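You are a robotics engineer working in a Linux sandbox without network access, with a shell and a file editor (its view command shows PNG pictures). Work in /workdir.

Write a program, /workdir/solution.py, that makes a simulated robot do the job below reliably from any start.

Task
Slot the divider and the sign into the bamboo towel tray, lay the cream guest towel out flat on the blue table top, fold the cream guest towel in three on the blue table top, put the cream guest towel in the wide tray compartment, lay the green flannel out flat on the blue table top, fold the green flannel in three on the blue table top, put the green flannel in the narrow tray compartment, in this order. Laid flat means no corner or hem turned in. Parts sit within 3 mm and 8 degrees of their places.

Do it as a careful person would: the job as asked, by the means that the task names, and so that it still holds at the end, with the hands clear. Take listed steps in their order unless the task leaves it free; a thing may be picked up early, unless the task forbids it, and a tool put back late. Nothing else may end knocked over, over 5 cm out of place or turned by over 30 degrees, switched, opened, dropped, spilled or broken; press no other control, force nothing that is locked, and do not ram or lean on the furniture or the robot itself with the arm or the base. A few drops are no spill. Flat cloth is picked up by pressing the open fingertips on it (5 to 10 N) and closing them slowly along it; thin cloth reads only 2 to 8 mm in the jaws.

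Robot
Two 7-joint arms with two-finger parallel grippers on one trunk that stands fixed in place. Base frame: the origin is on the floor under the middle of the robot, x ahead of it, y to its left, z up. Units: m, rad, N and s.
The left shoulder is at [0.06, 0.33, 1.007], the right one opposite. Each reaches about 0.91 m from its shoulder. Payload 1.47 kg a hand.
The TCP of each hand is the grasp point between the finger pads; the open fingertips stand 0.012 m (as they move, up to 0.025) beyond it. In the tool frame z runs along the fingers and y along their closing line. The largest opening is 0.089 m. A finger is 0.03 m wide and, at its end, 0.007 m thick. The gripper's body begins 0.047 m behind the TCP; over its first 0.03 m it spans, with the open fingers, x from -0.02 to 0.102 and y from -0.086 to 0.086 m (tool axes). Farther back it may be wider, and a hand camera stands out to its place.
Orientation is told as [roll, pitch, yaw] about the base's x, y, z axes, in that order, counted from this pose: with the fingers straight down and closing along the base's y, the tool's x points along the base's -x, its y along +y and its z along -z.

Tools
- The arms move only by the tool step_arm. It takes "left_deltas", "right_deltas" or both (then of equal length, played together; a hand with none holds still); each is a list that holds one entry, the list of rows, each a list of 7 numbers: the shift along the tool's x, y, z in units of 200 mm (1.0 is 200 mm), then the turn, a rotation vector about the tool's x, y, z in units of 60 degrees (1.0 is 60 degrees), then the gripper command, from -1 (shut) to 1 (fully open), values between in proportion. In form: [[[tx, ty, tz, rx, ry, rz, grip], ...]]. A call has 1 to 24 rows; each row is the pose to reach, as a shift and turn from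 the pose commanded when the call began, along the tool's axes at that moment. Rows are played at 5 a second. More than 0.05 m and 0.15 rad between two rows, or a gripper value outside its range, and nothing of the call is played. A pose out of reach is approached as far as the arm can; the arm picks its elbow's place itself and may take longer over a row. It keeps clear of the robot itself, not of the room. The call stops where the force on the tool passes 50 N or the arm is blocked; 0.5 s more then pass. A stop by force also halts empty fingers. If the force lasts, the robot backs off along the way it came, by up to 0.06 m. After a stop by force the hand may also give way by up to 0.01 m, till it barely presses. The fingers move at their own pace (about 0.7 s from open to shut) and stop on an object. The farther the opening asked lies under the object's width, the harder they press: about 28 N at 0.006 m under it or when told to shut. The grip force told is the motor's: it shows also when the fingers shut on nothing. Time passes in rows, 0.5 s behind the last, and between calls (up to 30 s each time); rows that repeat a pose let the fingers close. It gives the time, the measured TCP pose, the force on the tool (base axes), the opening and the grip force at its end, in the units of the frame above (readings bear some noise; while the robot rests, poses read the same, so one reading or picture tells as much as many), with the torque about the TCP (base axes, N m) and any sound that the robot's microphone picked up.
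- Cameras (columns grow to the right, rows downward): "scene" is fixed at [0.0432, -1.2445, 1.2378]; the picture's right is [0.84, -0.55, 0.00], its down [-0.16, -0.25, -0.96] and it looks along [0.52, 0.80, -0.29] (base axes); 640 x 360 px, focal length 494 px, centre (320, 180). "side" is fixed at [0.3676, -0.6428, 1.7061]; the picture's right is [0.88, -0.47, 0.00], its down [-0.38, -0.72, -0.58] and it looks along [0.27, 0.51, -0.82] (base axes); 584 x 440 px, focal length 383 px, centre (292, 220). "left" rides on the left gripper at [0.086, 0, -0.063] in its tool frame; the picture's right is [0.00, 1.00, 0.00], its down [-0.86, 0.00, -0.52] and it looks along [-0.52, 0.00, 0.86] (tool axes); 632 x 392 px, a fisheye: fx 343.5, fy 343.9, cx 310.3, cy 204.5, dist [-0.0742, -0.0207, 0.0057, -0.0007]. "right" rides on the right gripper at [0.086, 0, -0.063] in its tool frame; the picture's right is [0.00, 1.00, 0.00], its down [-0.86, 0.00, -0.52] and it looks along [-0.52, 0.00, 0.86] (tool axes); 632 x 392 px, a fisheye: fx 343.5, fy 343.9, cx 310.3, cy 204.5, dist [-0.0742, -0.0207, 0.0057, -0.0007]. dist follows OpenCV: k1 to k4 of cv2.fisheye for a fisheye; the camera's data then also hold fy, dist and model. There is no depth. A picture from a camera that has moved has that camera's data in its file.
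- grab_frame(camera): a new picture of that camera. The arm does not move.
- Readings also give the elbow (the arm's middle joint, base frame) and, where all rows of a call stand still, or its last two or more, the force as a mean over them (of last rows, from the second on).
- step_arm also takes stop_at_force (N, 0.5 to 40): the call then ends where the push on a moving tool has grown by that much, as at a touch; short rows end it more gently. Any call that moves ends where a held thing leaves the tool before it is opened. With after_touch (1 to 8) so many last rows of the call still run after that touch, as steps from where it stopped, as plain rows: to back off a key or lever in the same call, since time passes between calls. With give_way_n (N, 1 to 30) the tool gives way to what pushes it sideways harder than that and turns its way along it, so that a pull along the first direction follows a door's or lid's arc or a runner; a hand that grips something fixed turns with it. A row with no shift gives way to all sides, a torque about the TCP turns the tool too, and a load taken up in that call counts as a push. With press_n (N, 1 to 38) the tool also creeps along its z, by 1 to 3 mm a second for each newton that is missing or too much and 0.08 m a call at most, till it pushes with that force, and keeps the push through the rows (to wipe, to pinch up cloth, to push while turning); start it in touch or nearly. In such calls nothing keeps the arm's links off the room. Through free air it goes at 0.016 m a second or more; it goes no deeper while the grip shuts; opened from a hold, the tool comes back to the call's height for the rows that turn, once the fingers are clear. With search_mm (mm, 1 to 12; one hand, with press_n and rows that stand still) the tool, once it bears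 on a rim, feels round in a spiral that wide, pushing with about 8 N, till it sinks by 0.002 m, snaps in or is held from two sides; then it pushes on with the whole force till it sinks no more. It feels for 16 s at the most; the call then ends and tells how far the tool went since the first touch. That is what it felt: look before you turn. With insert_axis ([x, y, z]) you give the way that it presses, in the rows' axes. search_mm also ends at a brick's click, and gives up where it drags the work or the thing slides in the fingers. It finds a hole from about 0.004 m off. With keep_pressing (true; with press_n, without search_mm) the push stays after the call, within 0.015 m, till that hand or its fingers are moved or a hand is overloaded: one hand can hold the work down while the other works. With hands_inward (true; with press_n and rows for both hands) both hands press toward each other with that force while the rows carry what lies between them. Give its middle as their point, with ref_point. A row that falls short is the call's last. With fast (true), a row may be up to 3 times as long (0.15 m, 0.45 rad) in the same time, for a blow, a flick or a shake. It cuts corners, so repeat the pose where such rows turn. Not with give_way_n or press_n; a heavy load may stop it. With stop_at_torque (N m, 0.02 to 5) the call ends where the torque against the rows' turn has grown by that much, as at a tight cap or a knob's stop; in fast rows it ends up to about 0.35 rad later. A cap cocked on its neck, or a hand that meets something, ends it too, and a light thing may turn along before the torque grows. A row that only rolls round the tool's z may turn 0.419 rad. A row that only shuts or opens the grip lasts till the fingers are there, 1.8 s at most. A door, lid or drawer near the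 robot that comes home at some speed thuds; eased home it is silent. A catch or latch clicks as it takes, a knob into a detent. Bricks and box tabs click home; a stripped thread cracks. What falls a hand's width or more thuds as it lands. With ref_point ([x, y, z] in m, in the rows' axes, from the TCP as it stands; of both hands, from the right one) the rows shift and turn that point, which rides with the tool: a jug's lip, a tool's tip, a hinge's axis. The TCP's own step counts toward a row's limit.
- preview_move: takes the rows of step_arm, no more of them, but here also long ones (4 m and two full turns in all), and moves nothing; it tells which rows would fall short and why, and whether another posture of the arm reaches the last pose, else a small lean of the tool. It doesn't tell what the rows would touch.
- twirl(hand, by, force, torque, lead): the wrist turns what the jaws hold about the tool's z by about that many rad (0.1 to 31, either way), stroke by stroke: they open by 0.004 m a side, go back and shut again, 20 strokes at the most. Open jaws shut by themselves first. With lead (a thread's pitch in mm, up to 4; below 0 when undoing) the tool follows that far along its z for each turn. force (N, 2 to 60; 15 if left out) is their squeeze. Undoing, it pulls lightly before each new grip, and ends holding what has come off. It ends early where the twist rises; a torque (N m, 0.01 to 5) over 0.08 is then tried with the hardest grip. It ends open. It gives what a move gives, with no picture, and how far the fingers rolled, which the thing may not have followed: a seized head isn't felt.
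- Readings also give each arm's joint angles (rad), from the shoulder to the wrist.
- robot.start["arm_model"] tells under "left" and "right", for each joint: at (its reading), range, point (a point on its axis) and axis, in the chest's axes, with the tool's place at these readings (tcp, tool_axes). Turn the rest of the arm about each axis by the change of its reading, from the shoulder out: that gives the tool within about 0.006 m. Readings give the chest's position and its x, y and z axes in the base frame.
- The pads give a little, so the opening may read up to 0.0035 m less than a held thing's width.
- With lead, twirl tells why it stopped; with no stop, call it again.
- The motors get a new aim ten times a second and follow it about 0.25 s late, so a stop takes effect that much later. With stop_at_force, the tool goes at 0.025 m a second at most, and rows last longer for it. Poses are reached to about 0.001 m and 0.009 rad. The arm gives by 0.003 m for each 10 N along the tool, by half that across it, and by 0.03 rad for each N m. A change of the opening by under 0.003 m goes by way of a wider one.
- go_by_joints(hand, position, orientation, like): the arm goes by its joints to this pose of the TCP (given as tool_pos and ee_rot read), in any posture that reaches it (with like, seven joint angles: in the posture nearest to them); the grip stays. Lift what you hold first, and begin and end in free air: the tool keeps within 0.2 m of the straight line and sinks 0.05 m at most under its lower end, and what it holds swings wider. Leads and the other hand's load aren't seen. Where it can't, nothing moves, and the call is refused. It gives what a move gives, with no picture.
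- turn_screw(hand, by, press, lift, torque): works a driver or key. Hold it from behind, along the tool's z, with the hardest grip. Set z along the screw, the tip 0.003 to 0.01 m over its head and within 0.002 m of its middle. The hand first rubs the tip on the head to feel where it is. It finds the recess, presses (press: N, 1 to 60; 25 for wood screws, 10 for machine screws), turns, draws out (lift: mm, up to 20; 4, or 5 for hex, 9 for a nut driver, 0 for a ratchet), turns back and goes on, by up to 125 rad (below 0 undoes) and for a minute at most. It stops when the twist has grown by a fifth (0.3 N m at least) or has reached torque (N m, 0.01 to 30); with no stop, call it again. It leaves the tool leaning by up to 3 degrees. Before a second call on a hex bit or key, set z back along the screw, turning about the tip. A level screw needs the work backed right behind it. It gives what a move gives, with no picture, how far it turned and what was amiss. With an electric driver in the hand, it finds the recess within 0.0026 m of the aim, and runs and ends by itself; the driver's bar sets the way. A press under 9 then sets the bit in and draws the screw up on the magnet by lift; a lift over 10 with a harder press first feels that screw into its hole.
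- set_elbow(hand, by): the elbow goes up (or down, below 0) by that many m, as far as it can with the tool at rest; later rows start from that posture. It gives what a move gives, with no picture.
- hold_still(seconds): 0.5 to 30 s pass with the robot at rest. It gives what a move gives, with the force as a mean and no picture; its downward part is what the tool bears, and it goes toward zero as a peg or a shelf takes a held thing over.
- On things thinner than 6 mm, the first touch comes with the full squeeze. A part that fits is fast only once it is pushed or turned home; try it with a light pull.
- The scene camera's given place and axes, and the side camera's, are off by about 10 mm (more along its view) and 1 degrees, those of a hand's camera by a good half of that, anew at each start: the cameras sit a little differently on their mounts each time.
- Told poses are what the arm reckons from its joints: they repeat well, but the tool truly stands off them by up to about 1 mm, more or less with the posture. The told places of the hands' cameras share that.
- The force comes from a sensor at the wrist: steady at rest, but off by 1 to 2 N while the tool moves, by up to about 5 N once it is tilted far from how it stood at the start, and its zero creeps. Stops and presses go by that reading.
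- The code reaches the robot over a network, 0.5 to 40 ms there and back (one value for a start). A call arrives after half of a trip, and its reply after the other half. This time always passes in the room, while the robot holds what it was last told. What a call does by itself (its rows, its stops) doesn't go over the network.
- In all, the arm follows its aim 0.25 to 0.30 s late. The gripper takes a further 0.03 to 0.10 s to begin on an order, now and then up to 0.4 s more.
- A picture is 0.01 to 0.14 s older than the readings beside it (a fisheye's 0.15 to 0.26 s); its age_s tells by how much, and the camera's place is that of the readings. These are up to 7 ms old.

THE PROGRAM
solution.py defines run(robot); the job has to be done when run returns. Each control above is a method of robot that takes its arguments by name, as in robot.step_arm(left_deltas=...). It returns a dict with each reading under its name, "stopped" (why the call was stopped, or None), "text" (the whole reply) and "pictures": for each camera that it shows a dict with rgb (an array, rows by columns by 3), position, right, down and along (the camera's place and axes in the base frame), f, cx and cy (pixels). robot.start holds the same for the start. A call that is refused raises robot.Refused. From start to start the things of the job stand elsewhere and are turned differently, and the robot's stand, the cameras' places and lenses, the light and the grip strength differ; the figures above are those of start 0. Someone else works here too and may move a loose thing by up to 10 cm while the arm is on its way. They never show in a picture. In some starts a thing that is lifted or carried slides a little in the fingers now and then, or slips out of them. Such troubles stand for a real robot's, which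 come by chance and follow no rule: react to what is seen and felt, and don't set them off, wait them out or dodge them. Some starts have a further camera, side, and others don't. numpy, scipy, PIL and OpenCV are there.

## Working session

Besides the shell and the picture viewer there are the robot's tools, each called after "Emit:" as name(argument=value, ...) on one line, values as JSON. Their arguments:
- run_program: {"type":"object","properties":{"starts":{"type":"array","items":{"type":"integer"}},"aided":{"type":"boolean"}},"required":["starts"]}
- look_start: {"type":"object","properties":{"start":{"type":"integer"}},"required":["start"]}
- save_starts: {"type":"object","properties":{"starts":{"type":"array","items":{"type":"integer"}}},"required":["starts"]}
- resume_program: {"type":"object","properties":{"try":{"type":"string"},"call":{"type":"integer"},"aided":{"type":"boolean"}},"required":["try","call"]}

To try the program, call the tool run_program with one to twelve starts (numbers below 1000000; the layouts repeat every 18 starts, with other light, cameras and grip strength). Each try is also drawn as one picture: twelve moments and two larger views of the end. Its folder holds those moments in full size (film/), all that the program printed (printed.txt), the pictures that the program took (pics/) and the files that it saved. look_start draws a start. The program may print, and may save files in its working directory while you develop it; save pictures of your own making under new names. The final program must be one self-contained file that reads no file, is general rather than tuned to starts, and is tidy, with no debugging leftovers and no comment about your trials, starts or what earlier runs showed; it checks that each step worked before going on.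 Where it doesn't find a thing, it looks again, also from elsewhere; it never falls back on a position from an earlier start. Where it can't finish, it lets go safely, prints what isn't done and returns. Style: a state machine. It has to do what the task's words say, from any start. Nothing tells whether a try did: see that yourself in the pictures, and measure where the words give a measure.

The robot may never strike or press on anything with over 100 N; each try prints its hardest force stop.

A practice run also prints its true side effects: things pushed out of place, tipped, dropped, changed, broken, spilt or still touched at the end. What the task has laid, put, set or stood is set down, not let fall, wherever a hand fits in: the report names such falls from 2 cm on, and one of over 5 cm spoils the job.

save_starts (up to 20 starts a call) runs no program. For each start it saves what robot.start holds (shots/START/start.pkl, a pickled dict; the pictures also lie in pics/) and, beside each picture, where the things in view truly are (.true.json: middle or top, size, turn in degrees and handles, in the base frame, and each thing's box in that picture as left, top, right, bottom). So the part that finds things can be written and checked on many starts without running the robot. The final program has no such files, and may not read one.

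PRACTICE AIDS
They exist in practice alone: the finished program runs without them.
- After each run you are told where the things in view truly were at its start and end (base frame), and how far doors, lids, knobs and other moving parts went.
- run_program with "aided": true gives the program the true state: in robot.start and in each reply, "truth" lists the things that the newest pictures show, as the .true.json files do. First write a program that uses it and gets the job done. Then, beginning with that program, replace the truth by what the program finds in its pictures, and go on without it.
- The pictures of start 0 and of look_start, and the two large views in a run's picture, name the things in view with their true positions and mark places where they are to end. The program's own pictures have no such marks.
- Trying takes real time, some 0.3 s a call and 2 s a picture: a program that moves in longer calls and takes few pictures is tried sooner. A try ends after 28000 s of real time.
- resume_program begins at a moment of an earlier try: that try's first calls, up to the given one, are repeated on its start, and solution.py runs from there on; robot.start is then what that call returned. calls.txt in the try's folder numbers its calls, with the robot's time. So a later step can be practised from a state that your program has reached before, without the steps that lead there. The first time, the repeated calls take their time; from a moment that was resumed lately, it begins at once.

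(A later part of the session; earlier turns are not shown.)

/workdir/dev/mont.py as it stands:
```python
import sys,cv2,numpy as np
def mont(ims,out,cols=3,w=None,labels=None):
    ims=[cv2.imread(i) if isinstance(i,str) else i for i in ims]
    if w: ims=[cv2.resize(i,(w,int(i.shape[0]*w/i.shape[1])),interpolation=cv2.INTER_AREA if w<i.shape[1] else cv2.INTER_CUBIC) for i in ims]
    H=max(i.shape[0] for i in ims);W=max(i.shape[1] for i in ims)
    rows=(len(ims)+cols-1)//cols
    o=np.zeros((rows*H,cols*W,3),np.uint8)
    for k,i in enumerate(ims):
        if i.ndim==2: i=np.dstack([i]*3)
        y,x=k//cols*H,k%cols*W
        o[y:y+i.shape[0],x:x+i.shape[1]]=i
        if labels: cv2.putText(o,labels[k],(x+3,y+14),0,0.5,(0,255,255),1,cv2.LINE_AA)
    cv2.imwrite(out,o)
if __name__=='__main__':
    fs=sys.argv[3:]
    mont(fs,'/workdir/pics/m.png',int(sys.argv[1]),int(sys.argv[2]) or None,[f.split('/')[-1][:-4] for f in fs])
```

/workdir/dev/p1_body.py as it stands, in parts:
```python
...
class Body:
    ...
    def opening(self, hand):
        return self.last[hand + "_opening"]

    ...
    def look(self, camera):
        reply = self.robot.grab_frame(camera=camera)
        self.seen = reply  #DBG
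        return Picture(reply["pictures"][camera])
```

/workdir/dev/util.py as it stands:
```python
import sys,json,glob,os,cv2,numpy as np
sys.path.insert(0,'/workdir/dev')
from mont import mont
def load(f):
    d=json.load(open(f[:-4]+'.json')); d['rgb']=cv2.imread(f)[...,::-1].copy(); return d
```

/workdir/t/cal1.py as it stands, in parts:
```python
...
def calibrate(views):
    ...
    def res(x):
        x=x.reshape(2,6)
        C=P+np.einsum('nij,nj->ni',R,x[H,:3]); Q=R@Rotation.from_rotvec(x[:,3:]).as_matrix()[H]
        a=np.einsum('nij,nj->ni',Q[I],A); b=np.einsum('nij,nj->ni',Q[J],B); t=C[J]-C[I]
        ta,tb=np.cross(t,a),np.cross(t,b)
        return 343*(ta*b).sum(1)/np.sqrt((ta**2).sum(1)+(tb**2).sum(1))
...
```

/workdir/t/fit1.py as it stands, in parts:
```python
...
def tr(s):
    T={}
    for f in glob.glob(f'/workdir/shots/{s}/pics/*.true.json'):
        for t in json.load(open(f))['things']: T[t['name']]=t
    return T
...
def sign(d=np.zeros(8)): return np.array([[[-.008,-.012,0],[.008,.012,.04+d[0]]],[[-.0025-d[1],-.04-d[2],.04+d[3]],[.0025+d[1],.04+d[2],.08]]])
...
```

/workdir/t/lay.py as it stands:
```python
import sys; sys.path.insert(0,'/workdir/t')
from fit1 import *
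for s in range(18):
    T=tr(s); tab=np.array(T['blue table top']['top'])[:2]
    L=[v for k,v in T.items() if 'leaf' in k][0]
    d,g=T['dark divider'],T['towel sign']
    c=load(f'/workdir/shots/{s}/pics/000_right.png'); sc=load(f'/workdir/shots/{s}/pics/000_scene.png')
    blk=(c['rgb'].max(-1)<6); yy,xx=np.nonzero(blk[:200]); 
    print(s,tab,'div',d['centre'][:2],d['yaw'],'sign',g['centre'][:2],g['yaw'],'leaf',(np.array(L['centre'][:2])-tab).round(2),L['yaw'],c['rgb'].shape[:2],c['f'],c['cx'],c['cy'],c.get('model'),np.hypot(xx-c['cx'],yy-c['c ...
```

```bash
cd /workdir; python3 - <<'E'
import sys; sys.path.insert(0,'/workdir/t')
from fit1 import *
for k,v in tr(0).items(): print(k,{a:b for a,b in v.items() if a not in('name','box','corners','own_corners')})
E
sed -i "s/if 'leaf' in k\]\[0\]/if 'leaf' in k or 'sheet' in k or 'instr' in k]; L=L[0] if L else dict(centre=[0,0],yaw=0)/" t/lay.py; python3 t/lay.py; cat dev/e6.py;  python3 -c "
import pickle; s=pickle.load(open('/workdir/shots/0/start.pkl','rb')); print(s['arm_model']['right'])"
```

```text
dark divider {'centre': [0.717, -0.055, 0.762], 'size': [0.014, 0.319, 0.044], 'yaw': 65.0, 'tilt': 0, 'foot_top_z': [0.74, 0.784]}
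towel sign {'centre': [0.7, 0.081, 0.78], 'size': [0.08, 0.016, 0.08], 'yaw': -89.0, 'tilt': 0, 'foot_top_z': [0.74, 0.82]}
cream guest towel {'centre': [0.789, 0.413, 0.764], 'top_z': 0.803, 'lies_open': 0.22}
blue table top {'top': [0.77, -0.05, 0.74], 'size': [1.48, 0.7], 'yaw': -90.0}
wide tray compartment {'top': [0.665, -0.358, 0.746], 'size': [0.173, 0.32], 'yaw': -90.0}
green flannel {'centre': [0.569, 0.388, 0.763], 'top_z': 0.811, 'lies_open': 0.3}
narrow tray compartment {'top': [0.665, -0.519, 0.746], 'size': [0.121, 0.32], 'yaw': -90.0}
0 [ 0.77 -0.05] div [0.717, -0.055] 65.0 sign [0.7, 0.081] -89.0 leaf [-0.77  0.05] 0 (392, 632) 343.5 310.3 204.5 fisheye 341.0 [ 0.04 -1.24  1.24]
1 [ 0.67 -0.25] div [0.572, -0.202] -54.0 sign [0.768, -0.022] -113.0 leaf [-0.67  0.25] 0 (392, 632) 343.5 310.3 204.5 fisheye 341.0 [ 0.05 -1.12  1.09]
2 [ 0.72 -0.3 ] div [0.622, -0.264] -95.0 sign [0.704, -0.109] -114.0 leaf [-0.72  0.3 ] 0 (392, 632) 343.5 310.3 204.5 fisheye 340.0 [ 0.13 -1.16  1.18]
3 [0.67 0.15] div [0.661, 0.114] -123.0 sign [0.711, 0.328] -129.0 leaf [-0.67 -0.15] 0 (392, 632) 343.5 310.3 204.5 fisheye 341.0 [ 0.31 -0.79  1.21]
4 [0.72 0.  ] div [0.664, 0.041] -34.0 sign [0.774, 0.266] -98.0 leaf [-0.72  0.  ] 0 (392, 632) 343.5 310.3 204.5 fisheye 341.0 [-0.01  0.72  1.24]
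5 [ 0.72 -0.1 ] div [0.642, -0.082] 113.0 sign [0.76, 0.096] -70.0 leaf [-0.72  0.1 ] 0 (392, 632) 343.5 310.3 204.5 fisheye 277.0 [-0.04 -0.8   1.27]
6 [ 0.57 -0.35] div [0.493, -0.42] -51.0 sign [0.571, -0.18] -72.0 leaf [-0.57  0.35] 0 (392, 632) 343.5 310.3 204.5 fisheye 341.0 [-0.17 -1.13  1.09]
7 [ 0.57 -0.15] div [0.531, -0.156] 56.0 sign [0.55, 0.047] -78.0 leaf [-0.57  0.15] 0 (392, 632) 343.5 310.3 204.5 fisheye 342.0 [-0.1  -1.36  1.21]
8 [ 0.72 -0.2 ] div [0.734, -0.227] 144.0 sign [0.8, 0.011] -72.0 leaf [-0.72  0.2 ] 0 (392, 632) 343.5 310.3 204.5 fisheye 291.0 [-0.05 -0.92  1.19]
9 [ 0.72 -0.1 ] div [0.6, -0.108] -104.0 sign [0.647, 0.072] -100.0 leaf [-0.72  0.1 ] 0 (392, 632) 343.5 310.3 204.5 fisheye 283.0 [ 0.19 -0.99  1.18]
10 [0.72 0.  ] div [0.767, 0.015] 172.0 sign [0.66, 0.18] -103.0 leaf [-0.72  0.  ] 0 (392, 632) 343.5 310.3 204.5 fisheye 341.0 [ 0.11 -0.88  1.12]
11 [0.62 0.  ] div [0.552, -0.02] 20.0 sign [0.574, 0.202] -59.0 leaf [-0.62  0.  ] 0 (392, 632) 343.5 310.3 204.5 fisheye 341.0 [-0.03  1.21  1.17]
12 [ 0.67 -0.2 ] div [0.613, -0.244] -145.0 sign [0.69, 0.005] -105.0 leaf [-0.67  0.2 ] 0 (392, 632) 343.5 310.3 204.5 fisheye 341.0 [-0.17 -1.24  1.41]
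13 [0.72 0.  ] div [0.659, -0.044] -152.0 sign [0.699, 0.207] -65.0 leaf [-0.72  0.  ] 0 (392, 632) 343.5 310.3 204.5 fisheye 341.0 [0.26 0.91 1.16]
14 [0.72 0.  ] div [0.668, -0.01] 169.0 sign [0.749, 0.261] -119.0 leaf [-0.72  0.  ] 0 (392, 632) 343.5 310.3 204.5 fisheye 310.0 [0.33 0.9  1.29]
15 [ 0.57 -0.2 ] div [0.62, -0.193] -160.0 sign [0.519, -0.09] -92.0 leaf [ 0.23 -0.01] -93.0 (392, 632) 343.5 310.3 204.5 fisheye 341.0 [ 0.23 -1.11  1.32]
16 [0.72 0.  ] div [0.664, -0.011] -142.0 sign [0.772, 0.196] -107.0 leaf [-0.72  0.  ] 0 (392, 632) 343.5 310.3 204.5 fisheye 342.0 [-0.07 -1.14  1.24]
17 [ 0.62 -0.2 ] div [0.564, -0.117] -125.0 sign [0.683, 0.053] -113.0 leaf [-0.62  0.2 ] 0 (392, 632) 343.5 310.3 204.5 fisheye 341.0 [-0.1  -0.99  1.14]
def run(robot):
    b = Body(robot)
    tab = vec(0.67, -0.2, 0.74); W = vec(0.54, 0.0); name = "cream"
    o, T, t = observe(b, tab, name, W)
    K = np.array(t["own_corners"])[:, :2]
    far = np.argsort(-K[:, 0])[:2]; i, j = sorted(far, key=lambda i: -K[i, 1])
    gs = {}
    for h, a, c in (("left", i, j), ("right", j, i)):
        q = min(T, key=lambda q: np.linalg.norm(q[0] - K[a]))
        oc = resample(o, 0.001); k = np.argmin(np.linalg.norm(oc - q[0], axis=1))
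        u = max([unit(oc[(k + s * 60) % len(oc)] - oc[(k + s * 8) % len(oc)]) for s in (1, -1)], key=lambda u: u @ (K[c] - K[a]))
        n = vec(-u[1], u[0]); n *= np.sign(n @ (K.mean(0) - K[a]))
        xy = K[a] + 0.02 * u + 0.018 * n
        gs[h] = leaning(h, Pose((*xy, 0.77), nearest(heading(u), SIDE[h] * 1.5 * math.pi), opening=0.04))
    pinch(b, gs)
    P = lambda x, z, s, o=0, lean=0: {h: leaning(h, Pose((x, W[1] + SIDE[h] * s / 2, z), SIDE[h] * 1.5 * math.pi, (lean, 0), opening=o)) for h in HANDS}
    x0 = tab[0] + 0.05; z0 = 1.07
    b.move(P(b.pos("left")[0] - 0.03, 0.9, 0.34)); b.move(P(x0, z0, 0.34), hold=4); st(b, "up")
    s = 0.372; x0 = tab[0] + 0.07; x1 = tab[0] - 0.28
    def lay(clear, kind):
        z0 = 1.014 + clear
        b.move(P(x0 - 0.1, z0 + 0.02, s)); b.move(P(x0, z0, s), step=0.025, hold=4)
        D = x0 - x1; H = z0 - 0.778
        if kind == "accel": u = np.cumsum([0.015, 0.045, 0.07, 0.07, 0.06, 0.045, 0.03, 0.015])
        elif kind == "slow": u = np.cumsum([0.015] * 10 + [0.02] * 10)
        else: u = np.cumsum([0.03, 0.09, 0.1, 0.07, 0.04, 0.02])
        u = u / u[-1]
        rows = [P(x0 - D * v, z0 - H * np.interp(v, [0, 0.35, 0.6, 0.85, 1], [0, 0.14, 0.4, 0.76, 1]), s) for v in u]
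        b.play({h: [r[h] for r in rows] for h in HANDS}, fast=True)
        b.look("side"); t = truth(b.seen, name); log(clear, kind, t["lies_open"], t["own_corners"], t["top_z"], b.opening("left"), b.opening("right"))
    for c, k in ((0.06, "slow"), (0.06, "accel"), (0.06, "fast"), (0.03, "accel"), (0.01, "slow"), (0.01, "accel")): lay(c, k)
    b.move(P(x1, 0.778, s, 0.03)); b.move(P(x1 - 0.02, 0.82, s, 0.03))
    for h, sgn, dist, zz in (("right", -1, 0.268, 0.783), ("left", 1, 0.277, 0.79)):
        o, T, t = observe(b, tab, name, W, h)
        K = np.array(t["own_corners"])[:, :2]
        E = K[np.argsort(-sgn * K[:, 1])[:2]]; u = unit(E[0] - E[1]); n = vec(-u[1], u[0]); n *= -sgn * np.sign(n[1]); m = E.mean(0)
        g = Pose((*(m + 0.022 * n), 0.8), nearest(heading(u), SIDE[h] * math.pi), opening=0.036)
        b.hurry({h: g}); b.go(h, g.but(z=0.78)); b.go(h, g.but(z=0.745), stop_at_force=3, step=0.005); g = b.aim[h]
        b.play({h: [g] * 2 + [g.but(opening=w, shift=(*(n * (0.036 - w) / 2), 0)) for w in np.linspace(0.036, 0, 7)[1:]] + [g.but(opening=0, shift=(*(n * 0.018), 0))]}, press_n=7); st(b, "pinch", [h]); b.look(h)
        g = b.aim[h]; D = dist - 0.04 - 0.03
        rows = [g.but(shift=(*(n * D * (1 - math.cos(a)) / 2), 0.065 * math.sin(a) + (zz - g.p[2]) * a / math.pi)) for a in np.linspace(0, math.pi, 15)[1:]]
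        b.play({h: rows[:8]}); b.look("side"); b.play({h: rows[8:]}); st(b, "over", [h]); b.look(h)
        b.go(h, b.aim[h].but(opening=0.03)); b.go(h, b.aim[h].but(shift=(*(0.025 * n), 0.04)))
    h = "right"
    o, T, t = observe(b, tab, name, W, h)
    c = np.array(t["centre"])
    pinch(b, {h: Pose((c[0], c[1], 0.8), -math.pi, opening=0.08)}, 9)
    g = b.aim[h]
    b.go(h, g.but(z=0.92)); b.look("scene"); b.look(h); log(truth(b.seen, name))
    b.go(h, g.but(shift=(0, 0, 0.003)), step=0.02); b.go(h, b.aim[h].but(opening=0.08)); b.go(h, b.aim[h].but(z=0.85))
    observe(b, tab, name, W, h)
{'at': [0.8327, -0.33842, -0.19251, 2.05809, -0.0637, 1.41668, -2.48151], 'range': [[-3.05433, 3.05433], [-2.02458, 2.05949], [-3.05433, 3.05433], [-0.05236, 3.15905], [-3.05433, 3.05433], [-1.65806, 3.10669], [-3.05433, 3.05433]], 'point': [[0.06, -0.33, 0.0], [0.06, -0.33, 0.0], [-0.0055, -0.402, 0.2764], [0.0347, -0.3728, 0.2935], [0.3143, -0.1617, 0.3172], [0.3143, -0.1617, 0.3172], [0.3743, -0.115, 0.2202]], 'axis': [[0.0, 0.0, 1.0], [-0.7397, 0.6729, 0.0], [-0.2234, -0.2456, 0.9433], [-0.6046, 0.794, 0.0635], [0.7801, 0.6064, -0.1538], [-0.6136, 0.7896, 0.0006], [-0.0006, 0.0003, -1.0]], 'slides': [False, False, False, False, False, False, False], 'tcp': [0.3742, -0.115, 0.0704], 'tool_axes': [[-1.0, -0.0005, 0.0006], [-0.0005, 1.0, 0.0003], [-0.0006, 0.0003, -1.0]]}
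```

```bash
mkdir -p /workdir/src; cd /workdir/src; cat > a_geom.py <<'E'
"""Assembles the towel tray, then flattens, folds and stows the two cloths, by the hands' cameras and by touch."""
import enum
import itertools
import math
from collections import Counter
from dataclasses import dataclass

import cv2
import numpy as np
from numpy.linalg import inv, norm
from scipy import ndimage, optimize
from scipy.spatial.transform import Rotation

PI = math.pi
HANDS = ("left", "right")
SIDE = {"left": 1, "right": -1}
OTHER = {"left": "right", "right": "left"}
MAX_OPENING = 0.089
TABLE_Z = 0.74


class Setback(Exception):
    """A step did not work; the job goes on from a new look."""


# ---------------------------------------------------------------- geometry

def vec(*values):
    return np.array(values, float)


def unit(v):
    return np.asarray(v, float) / (norm(v, axis=-1, keepdims=True) + 1e-12)


def heading(v):
    return math.atan2(v[1], v[0])


def along(angle):
    return vec(math.cos(angle), math.sin(angle))


def left_of(v):
    return np.stack([-v[..., 1], v[..., 0]], -1)


def wrap(angle, period=2 * PI):
    return (angle + period / 2) % period - period / 2


def nearest(angle, target, period=PI):
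    return target + wrap(angle - target, period)


def at_height(xy, z):
    return np.concatenate([xy, np.full(np.shape(xy)[:-1] + (1,), z)], -1)


def frame(shift=(0, 0, 0), spin=(0, 0, 0), about=(0, 0, 0)):
    """A rigid motion: a turn by a rotation vector about a point, then a shift."""
    matrix = np.eye(4)
    matrix[:3, :3] = cv2.Rodrigues(vec(*spin))[0]
    matrix[:3, 3] = vec(*shift) + about - matrix[:3, :3] @ about
    return matrix


def on_table(x, y, yaw):
    return frame((x, y, TABLE_Z), (0, 0, yaw))


def moved(matrix, points):
    return np.asarray(points, float) @ matrix[:3, :3].T + matrix[:3, 3]


def grid(low, high, cell):
    return np.dstack(np.meshgrid(*(np.arange(low[i], high[i], cell) for i in (0, 1)), indexing="ij"))


def attitude(roll, pitch, yaw):
    return Rotation.from_euler("xyz", [roll, pitch, yaw]).as_matrix() @ np.diag([-1.0, 1.0, -1.0])


class Pose:
    """A hand's place: TCP position, yaw of the wrist, lean of the fingers (toward x and y) and the opening."""

    def __init__(self, p, yaw, lean=(0, 0), opening=MAX_OPENING):
        self.p, self.yaw, self.lean, self.opening = vec(*p), float(yaw), vec(*lean), opening

    @staticmethod
    def of(matrix, near_yaw, opening):
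        lean = unit(matrix[:2, 2]) * math.acos(np.clip(-matrix[2, 2], -1, 1))
        upright = frame(spin=(-lean[1], lean[0], 0)) @ matrix
        return Pose(matrix[:3, 3], nearest(heading(-upright[:2, 0]), near_yaw, 2 * PI), lean, opening)

    @property
    def matrix(self):
        matrix = frame(self.p, (self.lean[1], -self.lean[0], 0))
        matrix[:3, :3] = matrix[:3, :3] @ attitude(0, 0, self.yaw)
        return matrix

    @property
    def pointing(self):
        return self.matrix[:3, 2]

    def but(self, yaw=None, lean=None, opening=None, z=None, shift=(0, 0, 0)):
        pose = Pose(self.p + shift, self.yaw if yaw is None else yaw,
                    self.lean if lean is None else lean, self.opening if opening is None else opening)
        if z is not None:
            pose.p[2] = z
        return pose

    def back(self, distance):
        return self.but(shift=-distance * self.pointing)

    def toward(self, other, s):
        return Pose(self.p + s * (other.p - self.p), self.yaw + s * (other.yaw - self.yaw),
                    self.lean + s * (other.lean - self.lean), other.opening)


SHOULDER = {"left": vec(0.06, 0.33, 1.007), "right": vec(0.06, -0.33, 1.007)}
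WRIST_BACK, WRIST_ASIDE, ARM_LENGTH = 0.247, 0.076, 0.634
CAMERA_PLACE = vec(0.086, 0, -0.063)
CLEAR_SIGHT = 0.36


def overreach(hand, pose):
    """By how much the pose lies beyond the arm's reach (below 0: within it)."""
    pointing = pose.pointing
    wrist = pose.p - WRIST_BACK * pointing - SHOULDER[hand]
    axial = wrist @ pointing
    return math.hypot(axial, norm(wrist - axial * pointing) - WRIST_ASIDE) - ARM_LENGTH


def leaning(hand, pose):
    """The pose, with the fingers leant away from the shoulder as far as it takes to reach it."""
    away = unit((pose.p - SHOULDER[hand])[:2])
    for angle in np.arange(0, 1.2, 0.02):
        leant = pose.but(lean=pose.lean + angle * away)
        if overreach(hand, leant) <= 0:
            break
    return leant


def extra_lean(hand, pose):
    return norm(leaning(hand, pose).lean - pose.lean)


def mid_yaw(hand, p):
    """The yaw in the middle of the wrist's range at this place: the camera is on the far side."""
    return heading(p[:2] - SHOULDER[hand][:2]) + SIDE[hand] * (PI - 0.15)


def hand_pose(hand, matrix, opening):
    return Pose.of(matrix, mid_yaw(hand, matrix[:3, 3]), opening)


def viewpoint(hand, eye, target):
    """The pose that shows the target clear of the fingers, from as near to the given eye as the arm reaches."""
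    eye = vec(max(eye[0], 0.36), *eye[1:])
    while True:
        sight = unit(target - eye)
        lean = unit(sight[:2]) * min(0.75, math.acos(-sight[2])) + (CLEAR_SIGHT, 0)
        pose = Pose((0, 0, 0), SIDE[hand] * PI, lean)
        pose = pose.but(shift=eye - moved(pose.matrix, CAMERA_PLACE))
        if overreach(hand, pose) <= -0.01:
            return pose
        eye[:2] += 0.02 * unit((SHOULDER[hand] + (0.3, 0, 0) - eye)[:2])


E
cat > b_things.py <<'E'
# ---------------------------------------------------------------- the things

@dataclass(eq=False)
class Part:
    """A part of the tray. Its frame stands in the middle of its foot; the jaws take it across its y."""
    name: str
    boxes: np.ndarray
    turns: list     # motions that leave it as it is
    seat: tuple     # its place in the tray's frame
    grip: Pose      # how it is taken when it stands
    width: float    # what the jaws then hold
    lead: tuple     # the point of its foot that enters the seat first
    tilt: tuple     # the turn that lowers this point
    dip: float      # how far this point goes in before the part is straightened

    @property
    def corners(self):
        return np.array([c for box in self.boxes for c in itertools.product(*box.T)])

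    @property
    def middle(self):
        return self.corners.mean(0)

    @property
    def length(self):
        return np.ptp(self.corners, axis=0).max()


@dataclass(eq=False)
class Cloth:
    name: str
    colour: str
    length: float
    width: float
    bay: tuple      # the sides of its compartment, along the tray's y


TRAY = np.array([[(-0.168, -0.162, 0), (0.168, 0.162, 0.04)], [(0.16, 0.0355, 0), (0.196, 0.0745, 0.04)]])
TRAY_FLOOR, TRAY_RIM, TRAY_HALF_INSIDE = 0.006, 0.04, 0.16
LEAFLET = np.array([(x, y, z) for x, z in ((-0.012, 0), (0.09, 0.275), (0.21, 0)) for y in np.linspace(-0.225, 0.225, 7)])

DIVIDER = Part("divider", np.array([[(-0.1595, -0.007, 0), (0.1595, 0.007, 0.044)]]),
               [frame(spin=spin, about=(0, 0, 0.022)) for spin in PI * np.eye(4, 3, -1)],
               seat=(0, -0.026, TRAY_FLOOR), grip=Pose((0, 0, 0.043), PI, opening=0.05), width=0.014,
               lead=(-0.1595, 0, 0), tilt=(0, -0.05, 0), dip=0.008)
SIGN = Part("sign", np.array([[(-0.008, -0.012, 0), (0.008, 0.012, 0.04)], [(-0.0025, -0.04, 0.04), (0.0025, 0.04, 0.08)]]),
            [frame(), frame(spin=(0, 0, PI))],
            seat=(0.1805, 0.055, TRAY_FLOOR), grip=Pose((0, 0, 0.066), PI, (0.45, 0)), width=0.08,
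            lead=(-0.008, -0.012, 0), tilt=(0.2, -0.3, 0), dip=0.003)
TOWEL = Cloth("cream guest towel", "cream", 0.42, 0.28, (-0.019, 0.154))
FLANNEL = Cloth("green flannel", "green", 0.28, 0.28, (-0.154, -0.033))


E
cat > c_vision.py <<'E'
# ---------------------------------------------------------------- seeing

# Tests on warmth (red over blue), greenness and brightness: logarithms, counted from those of the table top.
COLOURS = {
    "table": lambda w, g, l: (abs(w - 0.02) < 0.09) & (abs(g) < 0.05) & (l > -0.8),
    "bamboo": lambda w, g, l: (w > 0.6) & (g > 0.03),
    "dark": lambda w, g, l: ((w > 0.27) & (g < 0.06 * w - 0.03) & (l < 0.9 * w - 0.5)) | ((w < 0.2) & (g < 0.06) & (l < -0.8)),
    "cream": lambda w, g, l: (w + 0.25 * np.maximum(l, 0) > 0.19) & (w < 0.58) & (abs(g - 0.03) < 0.06) & (l > -0.8),
    "green": lambda w, g, l: (g > 0.11) & (w < 0.42),
}


def tones(rgb):
    red, green, blue = np.moveaxis(np.log(cv2.GaussianBlur(rgb.astype(np.float32), (0, 0), 0.9) + 4), -1, 0)
    return np.stack([red - blue, green - (red + blue) / 2, (red + green + blue) / 3])


def disc(radius):
    return cv2.getStructuringElement(cv2.MORPH_ELLIPSE, (2 * radius + 1,) * 2)


def opened(mask, radius):
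    return cv2.morphologyEx(mask.astype(np.uint8), cv2.MORPH_OPEN, disc(radius))


def closed(mask, radius):
    return cv2.morphologyEx(mask.astype(np.uint8), cv2.MORPH_CLOSE, disc(radius))


def contours(mask):
    """The outlines of a mask's patches as (column, row), the largest first."""
    found = cv2.findContours(mask.astype(np.uint8), cv2.RETR_EXTERNAL, cv2.CHAIN_APPROX_NONE)[0]
    return [c[:, 0] for c in sorted(found, key=cv2.contourArea, reverse=True)]


def sample(image, pixels):
    pixels = pixels.astype(np.float32)
    return cv2.remap(image.astype(np.float32), pixels[..., 0], pixels[..., 1], cv2.INTER_LINEAR)


class Camera:
    """What is learnt of a hand's camera: its shift and turn on its mount, and how it shows the table top."""

    def __init__(self):
        self.mount = np.eye(4)
        self.blue = None


class Picture:
    def __init__(self, data, camera):
        self.rgb, self.camera = np.asarray(data["rgb"]), camera
        self.told = frame(data["position"])
        self.told[:3, :3] = Rotation.from_matrix(np.transpose([data["right"], data["down"], data["along"]])).as_matrix()
        self.focal, self.centre = vec(data["f"], data.get("fy", data["f"])), vec(data["cx"], data["cy"])
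        self.angles = np.linspace(0, 1.5, 1501)
        fisheye = data.get("model") == "fisheye"
        self.radii = self.angles * np.polyval([*data["dist"][::-1], 1], self.angles ** 2) if fisheye else np.tan(self.angles)
        self.clear = np.zeros(self.rgb.shape[:2], np.uint8)
        cv2.circle(self.clear, self.centre.astype(int), int(0.96 * data["f"]), 1, -1)
        tone = tones(self.rgb)
        if camera.blue is None:
            lit = tone[:, self.rgb.max(-1) > 60]
            camera.blue = np.median(lit[:, lit[0] < np.percentile(lit[0], 10) + 0.06], axis=1)
        self.tone = tone - camera.blue[:, None, None]
        table = COLOURS["table"](*self.tone)
        if table.mean() > 0.05:
            self.tone[2] -= np.median(self.tone[2][table])

    @property
    def place(self):
        return self.told @ self.camera.mount

    def project(self, points):
        q = moved(inv(self.place), points)
        aside = np.hypot(q[..., 0], q[..., 1]) + 1e-12
        radius = np.interp(np.arctan2(aside, q[..., 2]), self.angles, self.radii)
        return q[..., :2] * (radius / aside)[..., None] * self.focal + self.centre

    def sights(self, pixels):
        """The directions that pixels look in, in the camera's axes."""
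        q = (pixels - self.centre) / self.focal
        angle = np.interp(norm(q, axis=-1, keepdims=True), self.radii, self.angles)
        return np.concatenate([unit(q) * np.sin(angle), np.cos(angle)], -1)

    def hide(self, points):
        cv2.fillConvexPoly(self.clear, cv2.convexHull(self.project(points).astype(np.int32)), 0)

    def hide_fingers(self, tool, opening):
        tip = np.interp(opening, (0.04, 0.07, MAX_OPENING), (0.028, 0.023, 0.016))
        for side in (1, -1):
            self.hide(moved(tool, [(x, side * (opening / 2 + y), z) for z, thick in ((tip, 0.011), (tip - 0.06, 0.04))
                                   for x in (-0.018, 0.018) for y in (-0.003, thick)]))

    def mask(self, colour):
        return COLOURS[colour](*self.tone) & (self.clear > 0)

    def edge_rays(self, colour, against):
        """Rays (origin, direction) through the points where patches of one colour end against the others."""
        beyond = sum(self.mask(other) for other in against)
        light = (self.rgb / 255.0) ** 2.2
        steps = np.arange(-4, 4.1, 0.5)
        pixels = [np.zeros((0, 2))]
        for contour in contours(closed(opened(self.mask(colour), 1), 3)):
            if len(contour) < 30:
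                continue
            line = ndimage.gaussian_filter1d(contour.astype(float), 1.5, axis=0, mode="wrap")
            out = left_of(unit(np.roll(line, -2, 0) - np.roll(line, 2, 0)))
            across = line[:, None] + out[:, None] * steps[:, None]
            slope = norm(np.gradient(sample(light, across), axis=1), axis=2)
            weight = np.maximum(slope - 0.6 * slope.max(1, keepdims=True), 1e-9)
            shift = weight @ steps / weight.sum(1)
            good = (sample(beyond, across)[:, -1] > 0.5) & (sample(self.clear, across).min(1) > 0.99)
            pixels.append((line + out * shift[:, None])[good])
        sights = self.sights(np.concatenate(pixels)) @ self.place[:3, :3].T
        return np.stack([np.broadcast_to(self.place[:3, 3], sights.shape), sights], 1)


def calibrate(pictures):
    """Finds how the cameras sit on their mounts, so that the rays to features shared by pictures meet."""
    features = []
    for picture in pictures:
        grey = cv2.cvtColor(picture.rgb, cv2.COLOR_RGB2GRAY)
        keys, codes = cv2.SIFT_create(1500, contrastThreshold=0.02).detectAndCompute(grey, cv2.erode(picture.clear, disc(16)))
        features.append((picture.sights(np.array([k.pt for k in keys]) - 0.25), unit(np.sqrt(codes))))
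    pairs, sights = [], []
    for i, j in itertools.combinations(range(len(pictures)), 2):
        unlike = 1 - features[i][1] @ features[j][1].T
        rows = np.arange(len(unlike))
        best, second = np.argpartition(unlike, 1, axis=1)[:, :2].T
        sure = (unlike[rows, best] < 0.56 * unlike[rows, second]) & (unlike.argmin(0)[best] == rows)
        pairs += [(i, j)] * sure.sum()
        sights += list(zip(features[i][0][sure], features[j][0][best[sure]]))
    pairs, sights = np.array(pairs), np.array(sights)
    cameras = list(dict.fromkeys(picture.camera for picture in pictures))

    def misses(x):
        for camera, (shift, spin) in zip(cameras, x.reshape(-1, 2, 3)):
            camera.mount = frame(0.012 * shift, 0.02 * spin)
        places = np.array([picture.place for picture in pictures])[pairs]
        rays = np.einsum("nkij,nkj->nki", places[..., :3, :3], sights)
        normals = np.cross(places[:, 1:, :3, 3] - places[:, :1, :3, 3], rays)
        return pictures[0].focal[0] * (normals[:, 0] * rays[:, 1]).sum(1) / (norm(normals, axis=(1, 2)) + 1e-9)

    x = np.zeros(6 * len(cameras))
    for gate, spread in ((15, 3), (4, 1), (1.5, 0.3)):
        near = abs(misses(x)) < gate
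        x = optimize.least_squares(lambda x: np.r_[misses(x)[near] / spread, x], x, loss="cauchy").x
    misses(x)
    log("mounts", near.sum(), x.reshape(-1, 2, 3) * vec(12, 20)[:, None])  #DBG


def shown(pictures, colour, points, grow=0):
    """For each point of a grid: the share of the pictures that see it which show this colour, and their number."""
    hits = seen = 0
    for picture in pictures:
        pixels = picture.project(points)
        clear = sample(picture.clear, pixels) > 0.99
        hits = hits + clear * sample(cv2.dilate(picture.mask(colour).astype(np.uint8), disc(grow)), pixels)
        seen = seen + clear
    return hits / np.maximum(seen, 1), seen


def gaps(boxes, place, rays):
    """How far each ray passes outside a body made of boxes; below 0 it goes through."""
    directions = rays[:, 1] @ place[:3, :3]
    normals = unit(np.cross(directions[:, None], np.eye(3)))
    offsets = np.einsum("nij,nj->ni", normals, moved(inv(place), rays[:, 0]))
    centres, halves = boxes.mean(1).T, (boxes[:, 1] - boxes[:, 0]).T / 2
    return (abs(offsets[..., None] - normals @ centres) - abs(normals) @ halves).max(1).min(1)


def fit_outline(boxes, guess, rays, leeway, spreads=(0.01, 0.003, 0.001)):
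    """Moves a body until the rays graze it. leeway: how far it may be off, along and about its own axes.

    Gives its place and the share of the rays that agree with it."""
    if len(rays) < 25:
        return guess, 0.0
    rays = rays[::1 + len(rays) // 300]
    axes, middle = np.diag(leeway)[:, np.flatnonzero(leeway)], boxes.mean((0, 1))

    def place(x):
        return guess @ frame(*np.split(axes @ x, 2), about=middle)

    def misses(x, spread):
        gap = gaps(boxes, place(x), rays) / spread
        return np.r_[np.sign(gap) * np.sqrt(np.log1p(gap ** 2) * 60 / len(rays)), x]

    x = np.zeros(axes.shape[1])
    for spread in spreads:
        x = optimize.least_squares(misses, x, args=(spread,), ftol=1e-4, max_nfev=25).x
    return place(x), np.mean(abs(gaps(boxes, place(x), rays)) < 0.002)


def on_a_level(shift, turn):
    return vec(shift, shift, 0, 0, 0, turn)


class Table:
    """The table top as a set of pictures shows it: its bounds, and where the leaflet's front stands."""
    CELL = 0.005

    def __init__(self, pictures):
        cells = grid((0.1, -1.4), (1.4, 1.4), self.CELL)
        patches = contours(opened(shown(pictures, "table", at_height(cells, TABLE_Z))[0] >= 0.5, 3))
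        edge = [cells[c[:, 1], c[:, 0]] for c in patches if cv2.contourArea(c) * self.CELL ** 2 > 0.08]
        if not edge:
            raise Setback("the blue table top is not in sight")
        self.low, self.high = np.percentile(np.concatenate(edge), (4, 96), axis=0)
        self.middle = (self.low + self.high) / 2
        self.cells = grid(self.low, self.high, self.CELL)
        self.leaflet = None

    def find_leaflet(self, pictures):
        bare = shown(pictures, "table", at_height(self.cells, TABLE_Z))[0]
        paper = shown(pictures, "cream", at_height(self.cells, TABLE_Z))[0]
        around = grid((-0.25, -0.25), (0.251, 0.251), self.CELL)
        best = 0
        for yaw in np.arange(-0.3, 0.301, 0.02):
            deep, wide = around @ along(yaw), abs(around @ left_of(along(yaw)))
            sheet = (abs(deep - 0.015) < 0.015) & (wide < 0.21)
            before = (abs(deep) < 0.03) & (wide < 0.25) & ~sheet
            score = cv2.filter2D(paper - bare, -1, sheet / sheet.sum()) + cv2.filter2D(bare, -1, before / before.sum())
            if score.max() > best:
                best = score.max()
                self.leaflet = on_table(*self.cells.reshape(-1, 2)[score.argmax()], yaw)
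        log("table", self.low, self.high, "leaflet", self.leaflet[:2, 3] - self.middle, heading(self.leaflet[:2, 0]), best)  #DBG

    def patches(self, mask):
        return [self.cells[c[:, 1], c[:, 0]].astype(np.float32) for c in contours(mask)]

    def find_tray(self, pictures):
        share, _ = shown(pictures, "bamboo", at_height(self.cells, TABLE_Z + TRAY_RIM), grow=2)
        patches = self.patches(closed(share > 0.6, 4))
        if not patches:
            return None
        centre, _, angle = cv2.minAreaRect(patches[0])
        return fit_tray(pictures, on_table(*centre, wrap(math.radians(angle), PI / 2)), 0.04)

    def spot_part(self, part, pictures, fitted):
        """Roughly where a part is. fitted: the places of the parts that are not looked for."""
        dark = False
        for height in (0.008, 0.025, 0.042, 0.062):
            share, seen = shown(pictures, "dark", at_height(self.cells, TABLE_Z + height), grow=2)
            dark = dark | ((share > 0.7) & (seen >= 2))
        for other, place in fitted.items():
            local = moved(inv(place), at_height(self.cells, TABLE_Z))[..., :2]
            dark &= (abs(local) > other.corners.max(0)[:2] + 0.015).any(-1)
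        for patch in self.patches(closed(dark, 1)):
            centre, size, _ = cv2.minAreaRect(patch)
            if 0.5 < max(size) / part.length < 1.7:
                return vec(*centre)
        return None


def fit_tray(pictures, guess, doubt):
    rays = np.concatenate([picture.edge_rays("bamboo", ["table"]) for picture in pictures])
    rays = rays[abs(gaps(TRAY, guess, rays)) < doubt]
    place, agreement = fit_outline(TRAY, guess, rays, on_a_level(0.05, 0.3), (0.03, 0.008, 0.002, 0.0007))
    log("tray", place[:2, 3], heading(place[:2, 0]), len(rays), agreement)  #DBG
    return place if agreement > 0.6 else None


def part_rays(part, pictures, guess, doubt, fitted):
    rays = np.concatenate([picture.edge_rays("dark", ["table", "bamboo", "green"]) for picture in pictures])
    rays = rays[gaps(part.boxes, guess, rays) < doubt]
    for other, place in fitted.items():
        rays = rays[gaps(other.boxes, place, rays) > 0.004]
    return rays


def fit_part(part, pictures, spot, fitted):
    """The place of a part near a spot, whichever way up it lies, or None."""
    centre = frame(vec(*spot, TABLE_Z + 0.03) - part.middle)
    rays = part_rays(part, pictures, centre, 0.55 * part.length, fitted)
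    leeway = vec(0.1, 0.1, 0.1, 1.5, 1.5, 1.5)
    lying = PI / 2 * np.eye(3)[np.argmax(np.ptp(part.corners[:, :2], axis=0))]
    guesses = [centre @ frame(spin=(0, 0, yaw)) @ frame(spin=k * lying, about=part.middle)
               for k in (0, 1, -1) for yaw in np.arange(4) * PI / 4]
    rough = [fit_outline(part.boxes, guess, rays[::1 + len(rays) // 120], leeway, (0.02, 0.003)) for guess in guesses]
    fine = [fit_outline(part.boxes, place, rays, leeway, (0.002, 0.001)) for place, _ in sorted(rough, key=lambda f: -f[1])[:3]]
    place, agreement = max(fine, key=lambda f: f[1])
    log("part", part.name, spot, len(rays), agreement, moved(place, part.middle), place[:3, 2], heading(place[:2, 0]))  #DBG
    return max((place @ turn for turn in part.turns), key=lambda p: p[2, 2]) if agreement > 0.45 else None


E
cat > dbg.py <<'E'
import time as _time, json as _json, pickle as _pickle  #DBG
_T0 = _time.time()  #DBG
def _r(x):  #DBG
    if isinstance(x, (np.ndarray, float, np.floating)): return np.round(np.asarray(x, float), 4).tolist()  #DBG
    return [_r(v) for v in x] if isinstance(x, (list, tuple)) else x  #DBG
def log(*a):  #DBG
    with open("log.txt", "a") as f: print("[%5.0f]" % (_time.time() - _T0), *[_r(x) for x in a], file=f)  #DBG
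def st(b, tag, hands=HANDS):  #DBG
    log(tag, "t=%.1f" % b.last["time"], (b.last["stopped"] or "")[:70], *[(h[0], b.last[h + "_tool_pos"], b.last[h + "_wrist_force"], b.opening(h)) for h in hands], {k: v for k, v in b.last.items() if not k.startswith(("left_", "right_", "chest", "stopped")) and "joints allow" not in k and k not in ("stopped", "text", "time", "truth", "pictures")} or "")  #DBG
TRUTH = {}; SHOTS = []  #DBG
def truth(name): return next((t for n, t in TRUTH.items() if name in n), None)  #DBG
E
cd /workdir; cat > t/lib.py <<'E'
import sys,time,pickle,json,glob,os; sys.path.insert(0,'/workdir/dev')
from mont import mont
for _f in sorted(glob.glob('/workdir/src/[a-z]_*.py')): exec(compile(open(_f).read(),_f,'exec'))
exec(open('/workdir/src/dbg.py').read())
VERB=[True]
def log(*a):
    if VERB[0]: print('   ',*[_r(x) for x in a])
np.set_printoptions(suppress=True,linewidth=200)
def load(f):
    d=json.load(open(f[:-4]+'.json')); d['rgb']=cv2.imread(f)[...,::-1].copy(); return d
def tr(s):
    T={}
    for f in glob.glob(f'/workdir/shots/{s}/pics/*.true.json'):
        for t in json.load(open(f))['things']: T[t['name']]=t
    return T
_a=math.atan2(.5165,.8563); MOUNT=frame(CAMERA_PLACE); MOUNT[:3,:3]=np.array([[0,1,0],[-math.cos(_a),0,-math.sin(_a)],[-math.sin(_a),0,math.cos(_a)]]).T
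def pic(f,cams,opening=MAX_OPENING):
    p=Picture(load(f),cams[f[:-4].split('_')[-1]]); p.tool=p.told@inv(MOUNT); p.hide_fingers(p.tool,opening); p.name=f.split('/')[-1]; return p
def overlay(p):
    im=p.rgb[...,::-1].copy()
    for c,col in (('table',(255,0,0)),('bamboo',(0,200,255)),('cream',(255,255,255)),('green',(0,255,0)),('dark',(0,0,255))):
        m=p.mask(c); im[m]=im[m]*0.5+np.array(col)*0.5
    for c in cv2.findContours(p.clear,cv2.RETR_LIST,1)[0]: cv2.drawContours(im,[c],0,(255,0,255),1)
    return im
def draw(im,p,boxes,place,col=(0,255,255),k=1):
    for b in boxes:
        C=np.array(list(itertools.product(*b.T)))
        for i,j in itertools.combinations(range(8),2):
            if (C[i]!=C[j]).sum()==1:
                uv=p.project(moved(place,np.linspace(C[i],C[j],12))); cv2.polylines(im,[(((uv+.5)*k-.5)*16).astype(np.int32)],False,col,1,cv2.LINE_AA,4)
E
cat > t/v1.py <<'E'
exec(open('/workdir/t/lib.py').read())
ims=[]
for s in (2,4,6,11,13):
    T=tr(s); tab=np.array(T['blue table top']['top']); print('start',s,tab,T['dark divider']['centre'],T['dark divider']['yaw'],T['towel sign']['centre'],T['towel sign']['yaw'])
    fs=[f for f in sorted(glob.glob(f'/workdir/runs/009_start{s}/pics/*.png')) if 'left' in f or 'right' in f]
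    cams={h:Camera() for h in HANDS}; t=time.time()
    ps=[pic(f,cams) for f in fs[2:14]]; t1=time.time()
    calibrate(ps); t2=time.time(); tb=Table(ps); tb.find_leaflet(ps); t3=time.time()
    for p in ps: p.hide(moved(tb.leaflet,LEAFLET))
    tray=tb.find_tray(ps); t4=time.time()
    for part in (DIVIDER,SIGN):
        sp=tb.spot_part(part,ps,{}); 
        if sp is not None: fit_part(part,ps[2:8],sp,{})
    print(np.diff([t,t1,t2,t3,t4,time.time()]).round(1))
    ex=[pic(fs[17],cams,0.014),pic(fs[20],cams),pic(fs[21],cams,0.08)]
    for p in ex: p.hide(moved(tb.leaflet,LEAFLET))
    ims+=[overlay(p) for p in [ps[6]]+ex]
    pickle.dump((cams,tb.leaflet,tray),open(f'/workdir/t/c{s}.pkl','wb'))
mont(ims,'/workdir/pics/m.png',4,500)
E
python3 t/v1.py
```

```text
start 2 [ 0.72 -0.3   0.74] [0.622, -0.264, 0.762] -95.0 [0.704, -0.109, 0.78] -114.0
    mounts 1265 [[[1.2226, 3.5897, -10.2911], [-5.0497, -1.2223, 5.7395]], [[3.0751, -3.54, 0.2885], [3.5084, -1.904, -6.1971]]]
    table [0.36, -1.05] [1.08, 0.45] leaflet [0.145, 0.005] -0.02 1.7574
    tray [0.6127, -0.6782] -0.0067 3068 0.4014
    part divider [0.6224, -0.2642] 3244 0.6407 [0.6208, -0.2629, 0.7612] [-0.0014, -0.0099, 0.9999] -0.0915
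    part sign [0.434, -1.0076] 0 0.0 [0.434, -1.0076, 0.77] [0.0, 0.0, 1.0] 0.0
[0.3 1.1 0.4 0.2 0.9]
start 4 [0.72 0.   0.74] [0.664, 0.041, 0.762] -34.0 [0.774, 0.266, 0.78] -98.0
    mounts 1319 [[[-6.507, -1.3423, -1.0834], [-4.042, 0.1975, 9.2716]], [[4.7679, 7.2348, -1.2875], [-9.8202, 1.8822, 1.9668]]]
    table [0.36, -0.75] [1.075, 0.745] leaflet [0.1375, 0.0925] 0.02 1.7522
    tray [0.6134, -0.375] -0.0 4405 0.5238
    part divider [0.6623, 0.0407] 1966 0.8256 [0.6624, 0.0404, 0.7643] [-0.0181, 0.0132, 0.9997] 0.9732
    part sign [0.773, 0.271] 455 0.3246 [0.7801, 0.2652, 0.763] [0.8544, 0.0133, -0.5195] 2.8647
[0.2 0.8 0.4 0.1 1.3]
start 6 [ 0.57 -0.35  0.74] [0.493, -0.42, 0.762] -51.0 [0.571, -0.18, 0.78] -72.0
    mounts 1447 [[[6.3619, 2.3339, -1.4678], [0.4654, 5.6674, -7.2288]], [[3.3375, -0.357, -2.1829], [-0.5658, 6.3036, -2.9471]]]
    table [0.21, -1.105] [0.925, 0.395] leaflet [0.1275, -0.075] 0.02 1.7508
    tray [0.4634, -0.7271] -0.0071 2617 0.3918
    part divider [0.491, -0.425] 1986 0.7958 [0.4928, -0.4217, 0.7622] [0.0081, 0.0036, 1.0] 0.6811
    part sign [0.3189, -1.0578] 0 0.0 [0.3189, -1.0578, 0.77] [0.0, 0.0, 1.0] 0.0
[0.2 0.8 0.3 0.1 0.9]
start 11 [0.62 0.   0.74] [0.552, -0.02, 0.762] 20.0 [0.574, 0.202, 0.78] -59.0
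    mounts 1903 [[[-1.6288, 3.7434, 8.2546], [2.4932, -3.8843, -8.6552]], [[-5.097, -0.932, 7.3178], [2.3978, 11.3337, 10.0837]]]
    table [0.26, -0.75] [0.98, 0.745] leaflet [0.115, 0.0575] -0.14 1.7318
    tray [0.5142, -0.3769] -0.0022 4514 0.4806
    part divider [0.5536, -0.0187] 2287 0.7692 [0.5523, -0.0205, 0.7614] [-0.0227, -0.0109, 0.9997] -1.2198
    part sign [0.3713, -0.7258] 0 0.0 [0.3713, -0.7258, 0.77] [0.0, 0.0, 1.0] 0.0
[0.2 1.  0.3 0.1 0.8]
start 13 [0.72 0.   0.74] [0.659, -0.044, 0.762] -152.0 [0.699, 0.207, 0.78] -65.0
    mounts 1700 [[[-0.7177, 4.9977, -6.1738], [0.6462, 4.1362, 2.4728]], [[0.4659, 4.3655, 7.279], [3.0542, -10.252, 3.7369]]]
    table [0.365, -0.75] [1.08, 0.75] leaflet [0.1025, 0.04] 0.12 1.7816
    tray [0.6161, -0.3748] -0.0001 4207 0.427
    part divider [0.6602, -0.0412] 2174 0.8125 [0.6605, -0.0433, 0.761] [-0.0198, -0.0165, 0.9997] 2.0597
    part sign [0.71, 0.215] 806 0.6617 [0.7001, 0.2067, 0.7799] [-0.0104, 0.002, 0.9999] 0.4333
[0.2 0.9 0.3 0.1 1.3]
```

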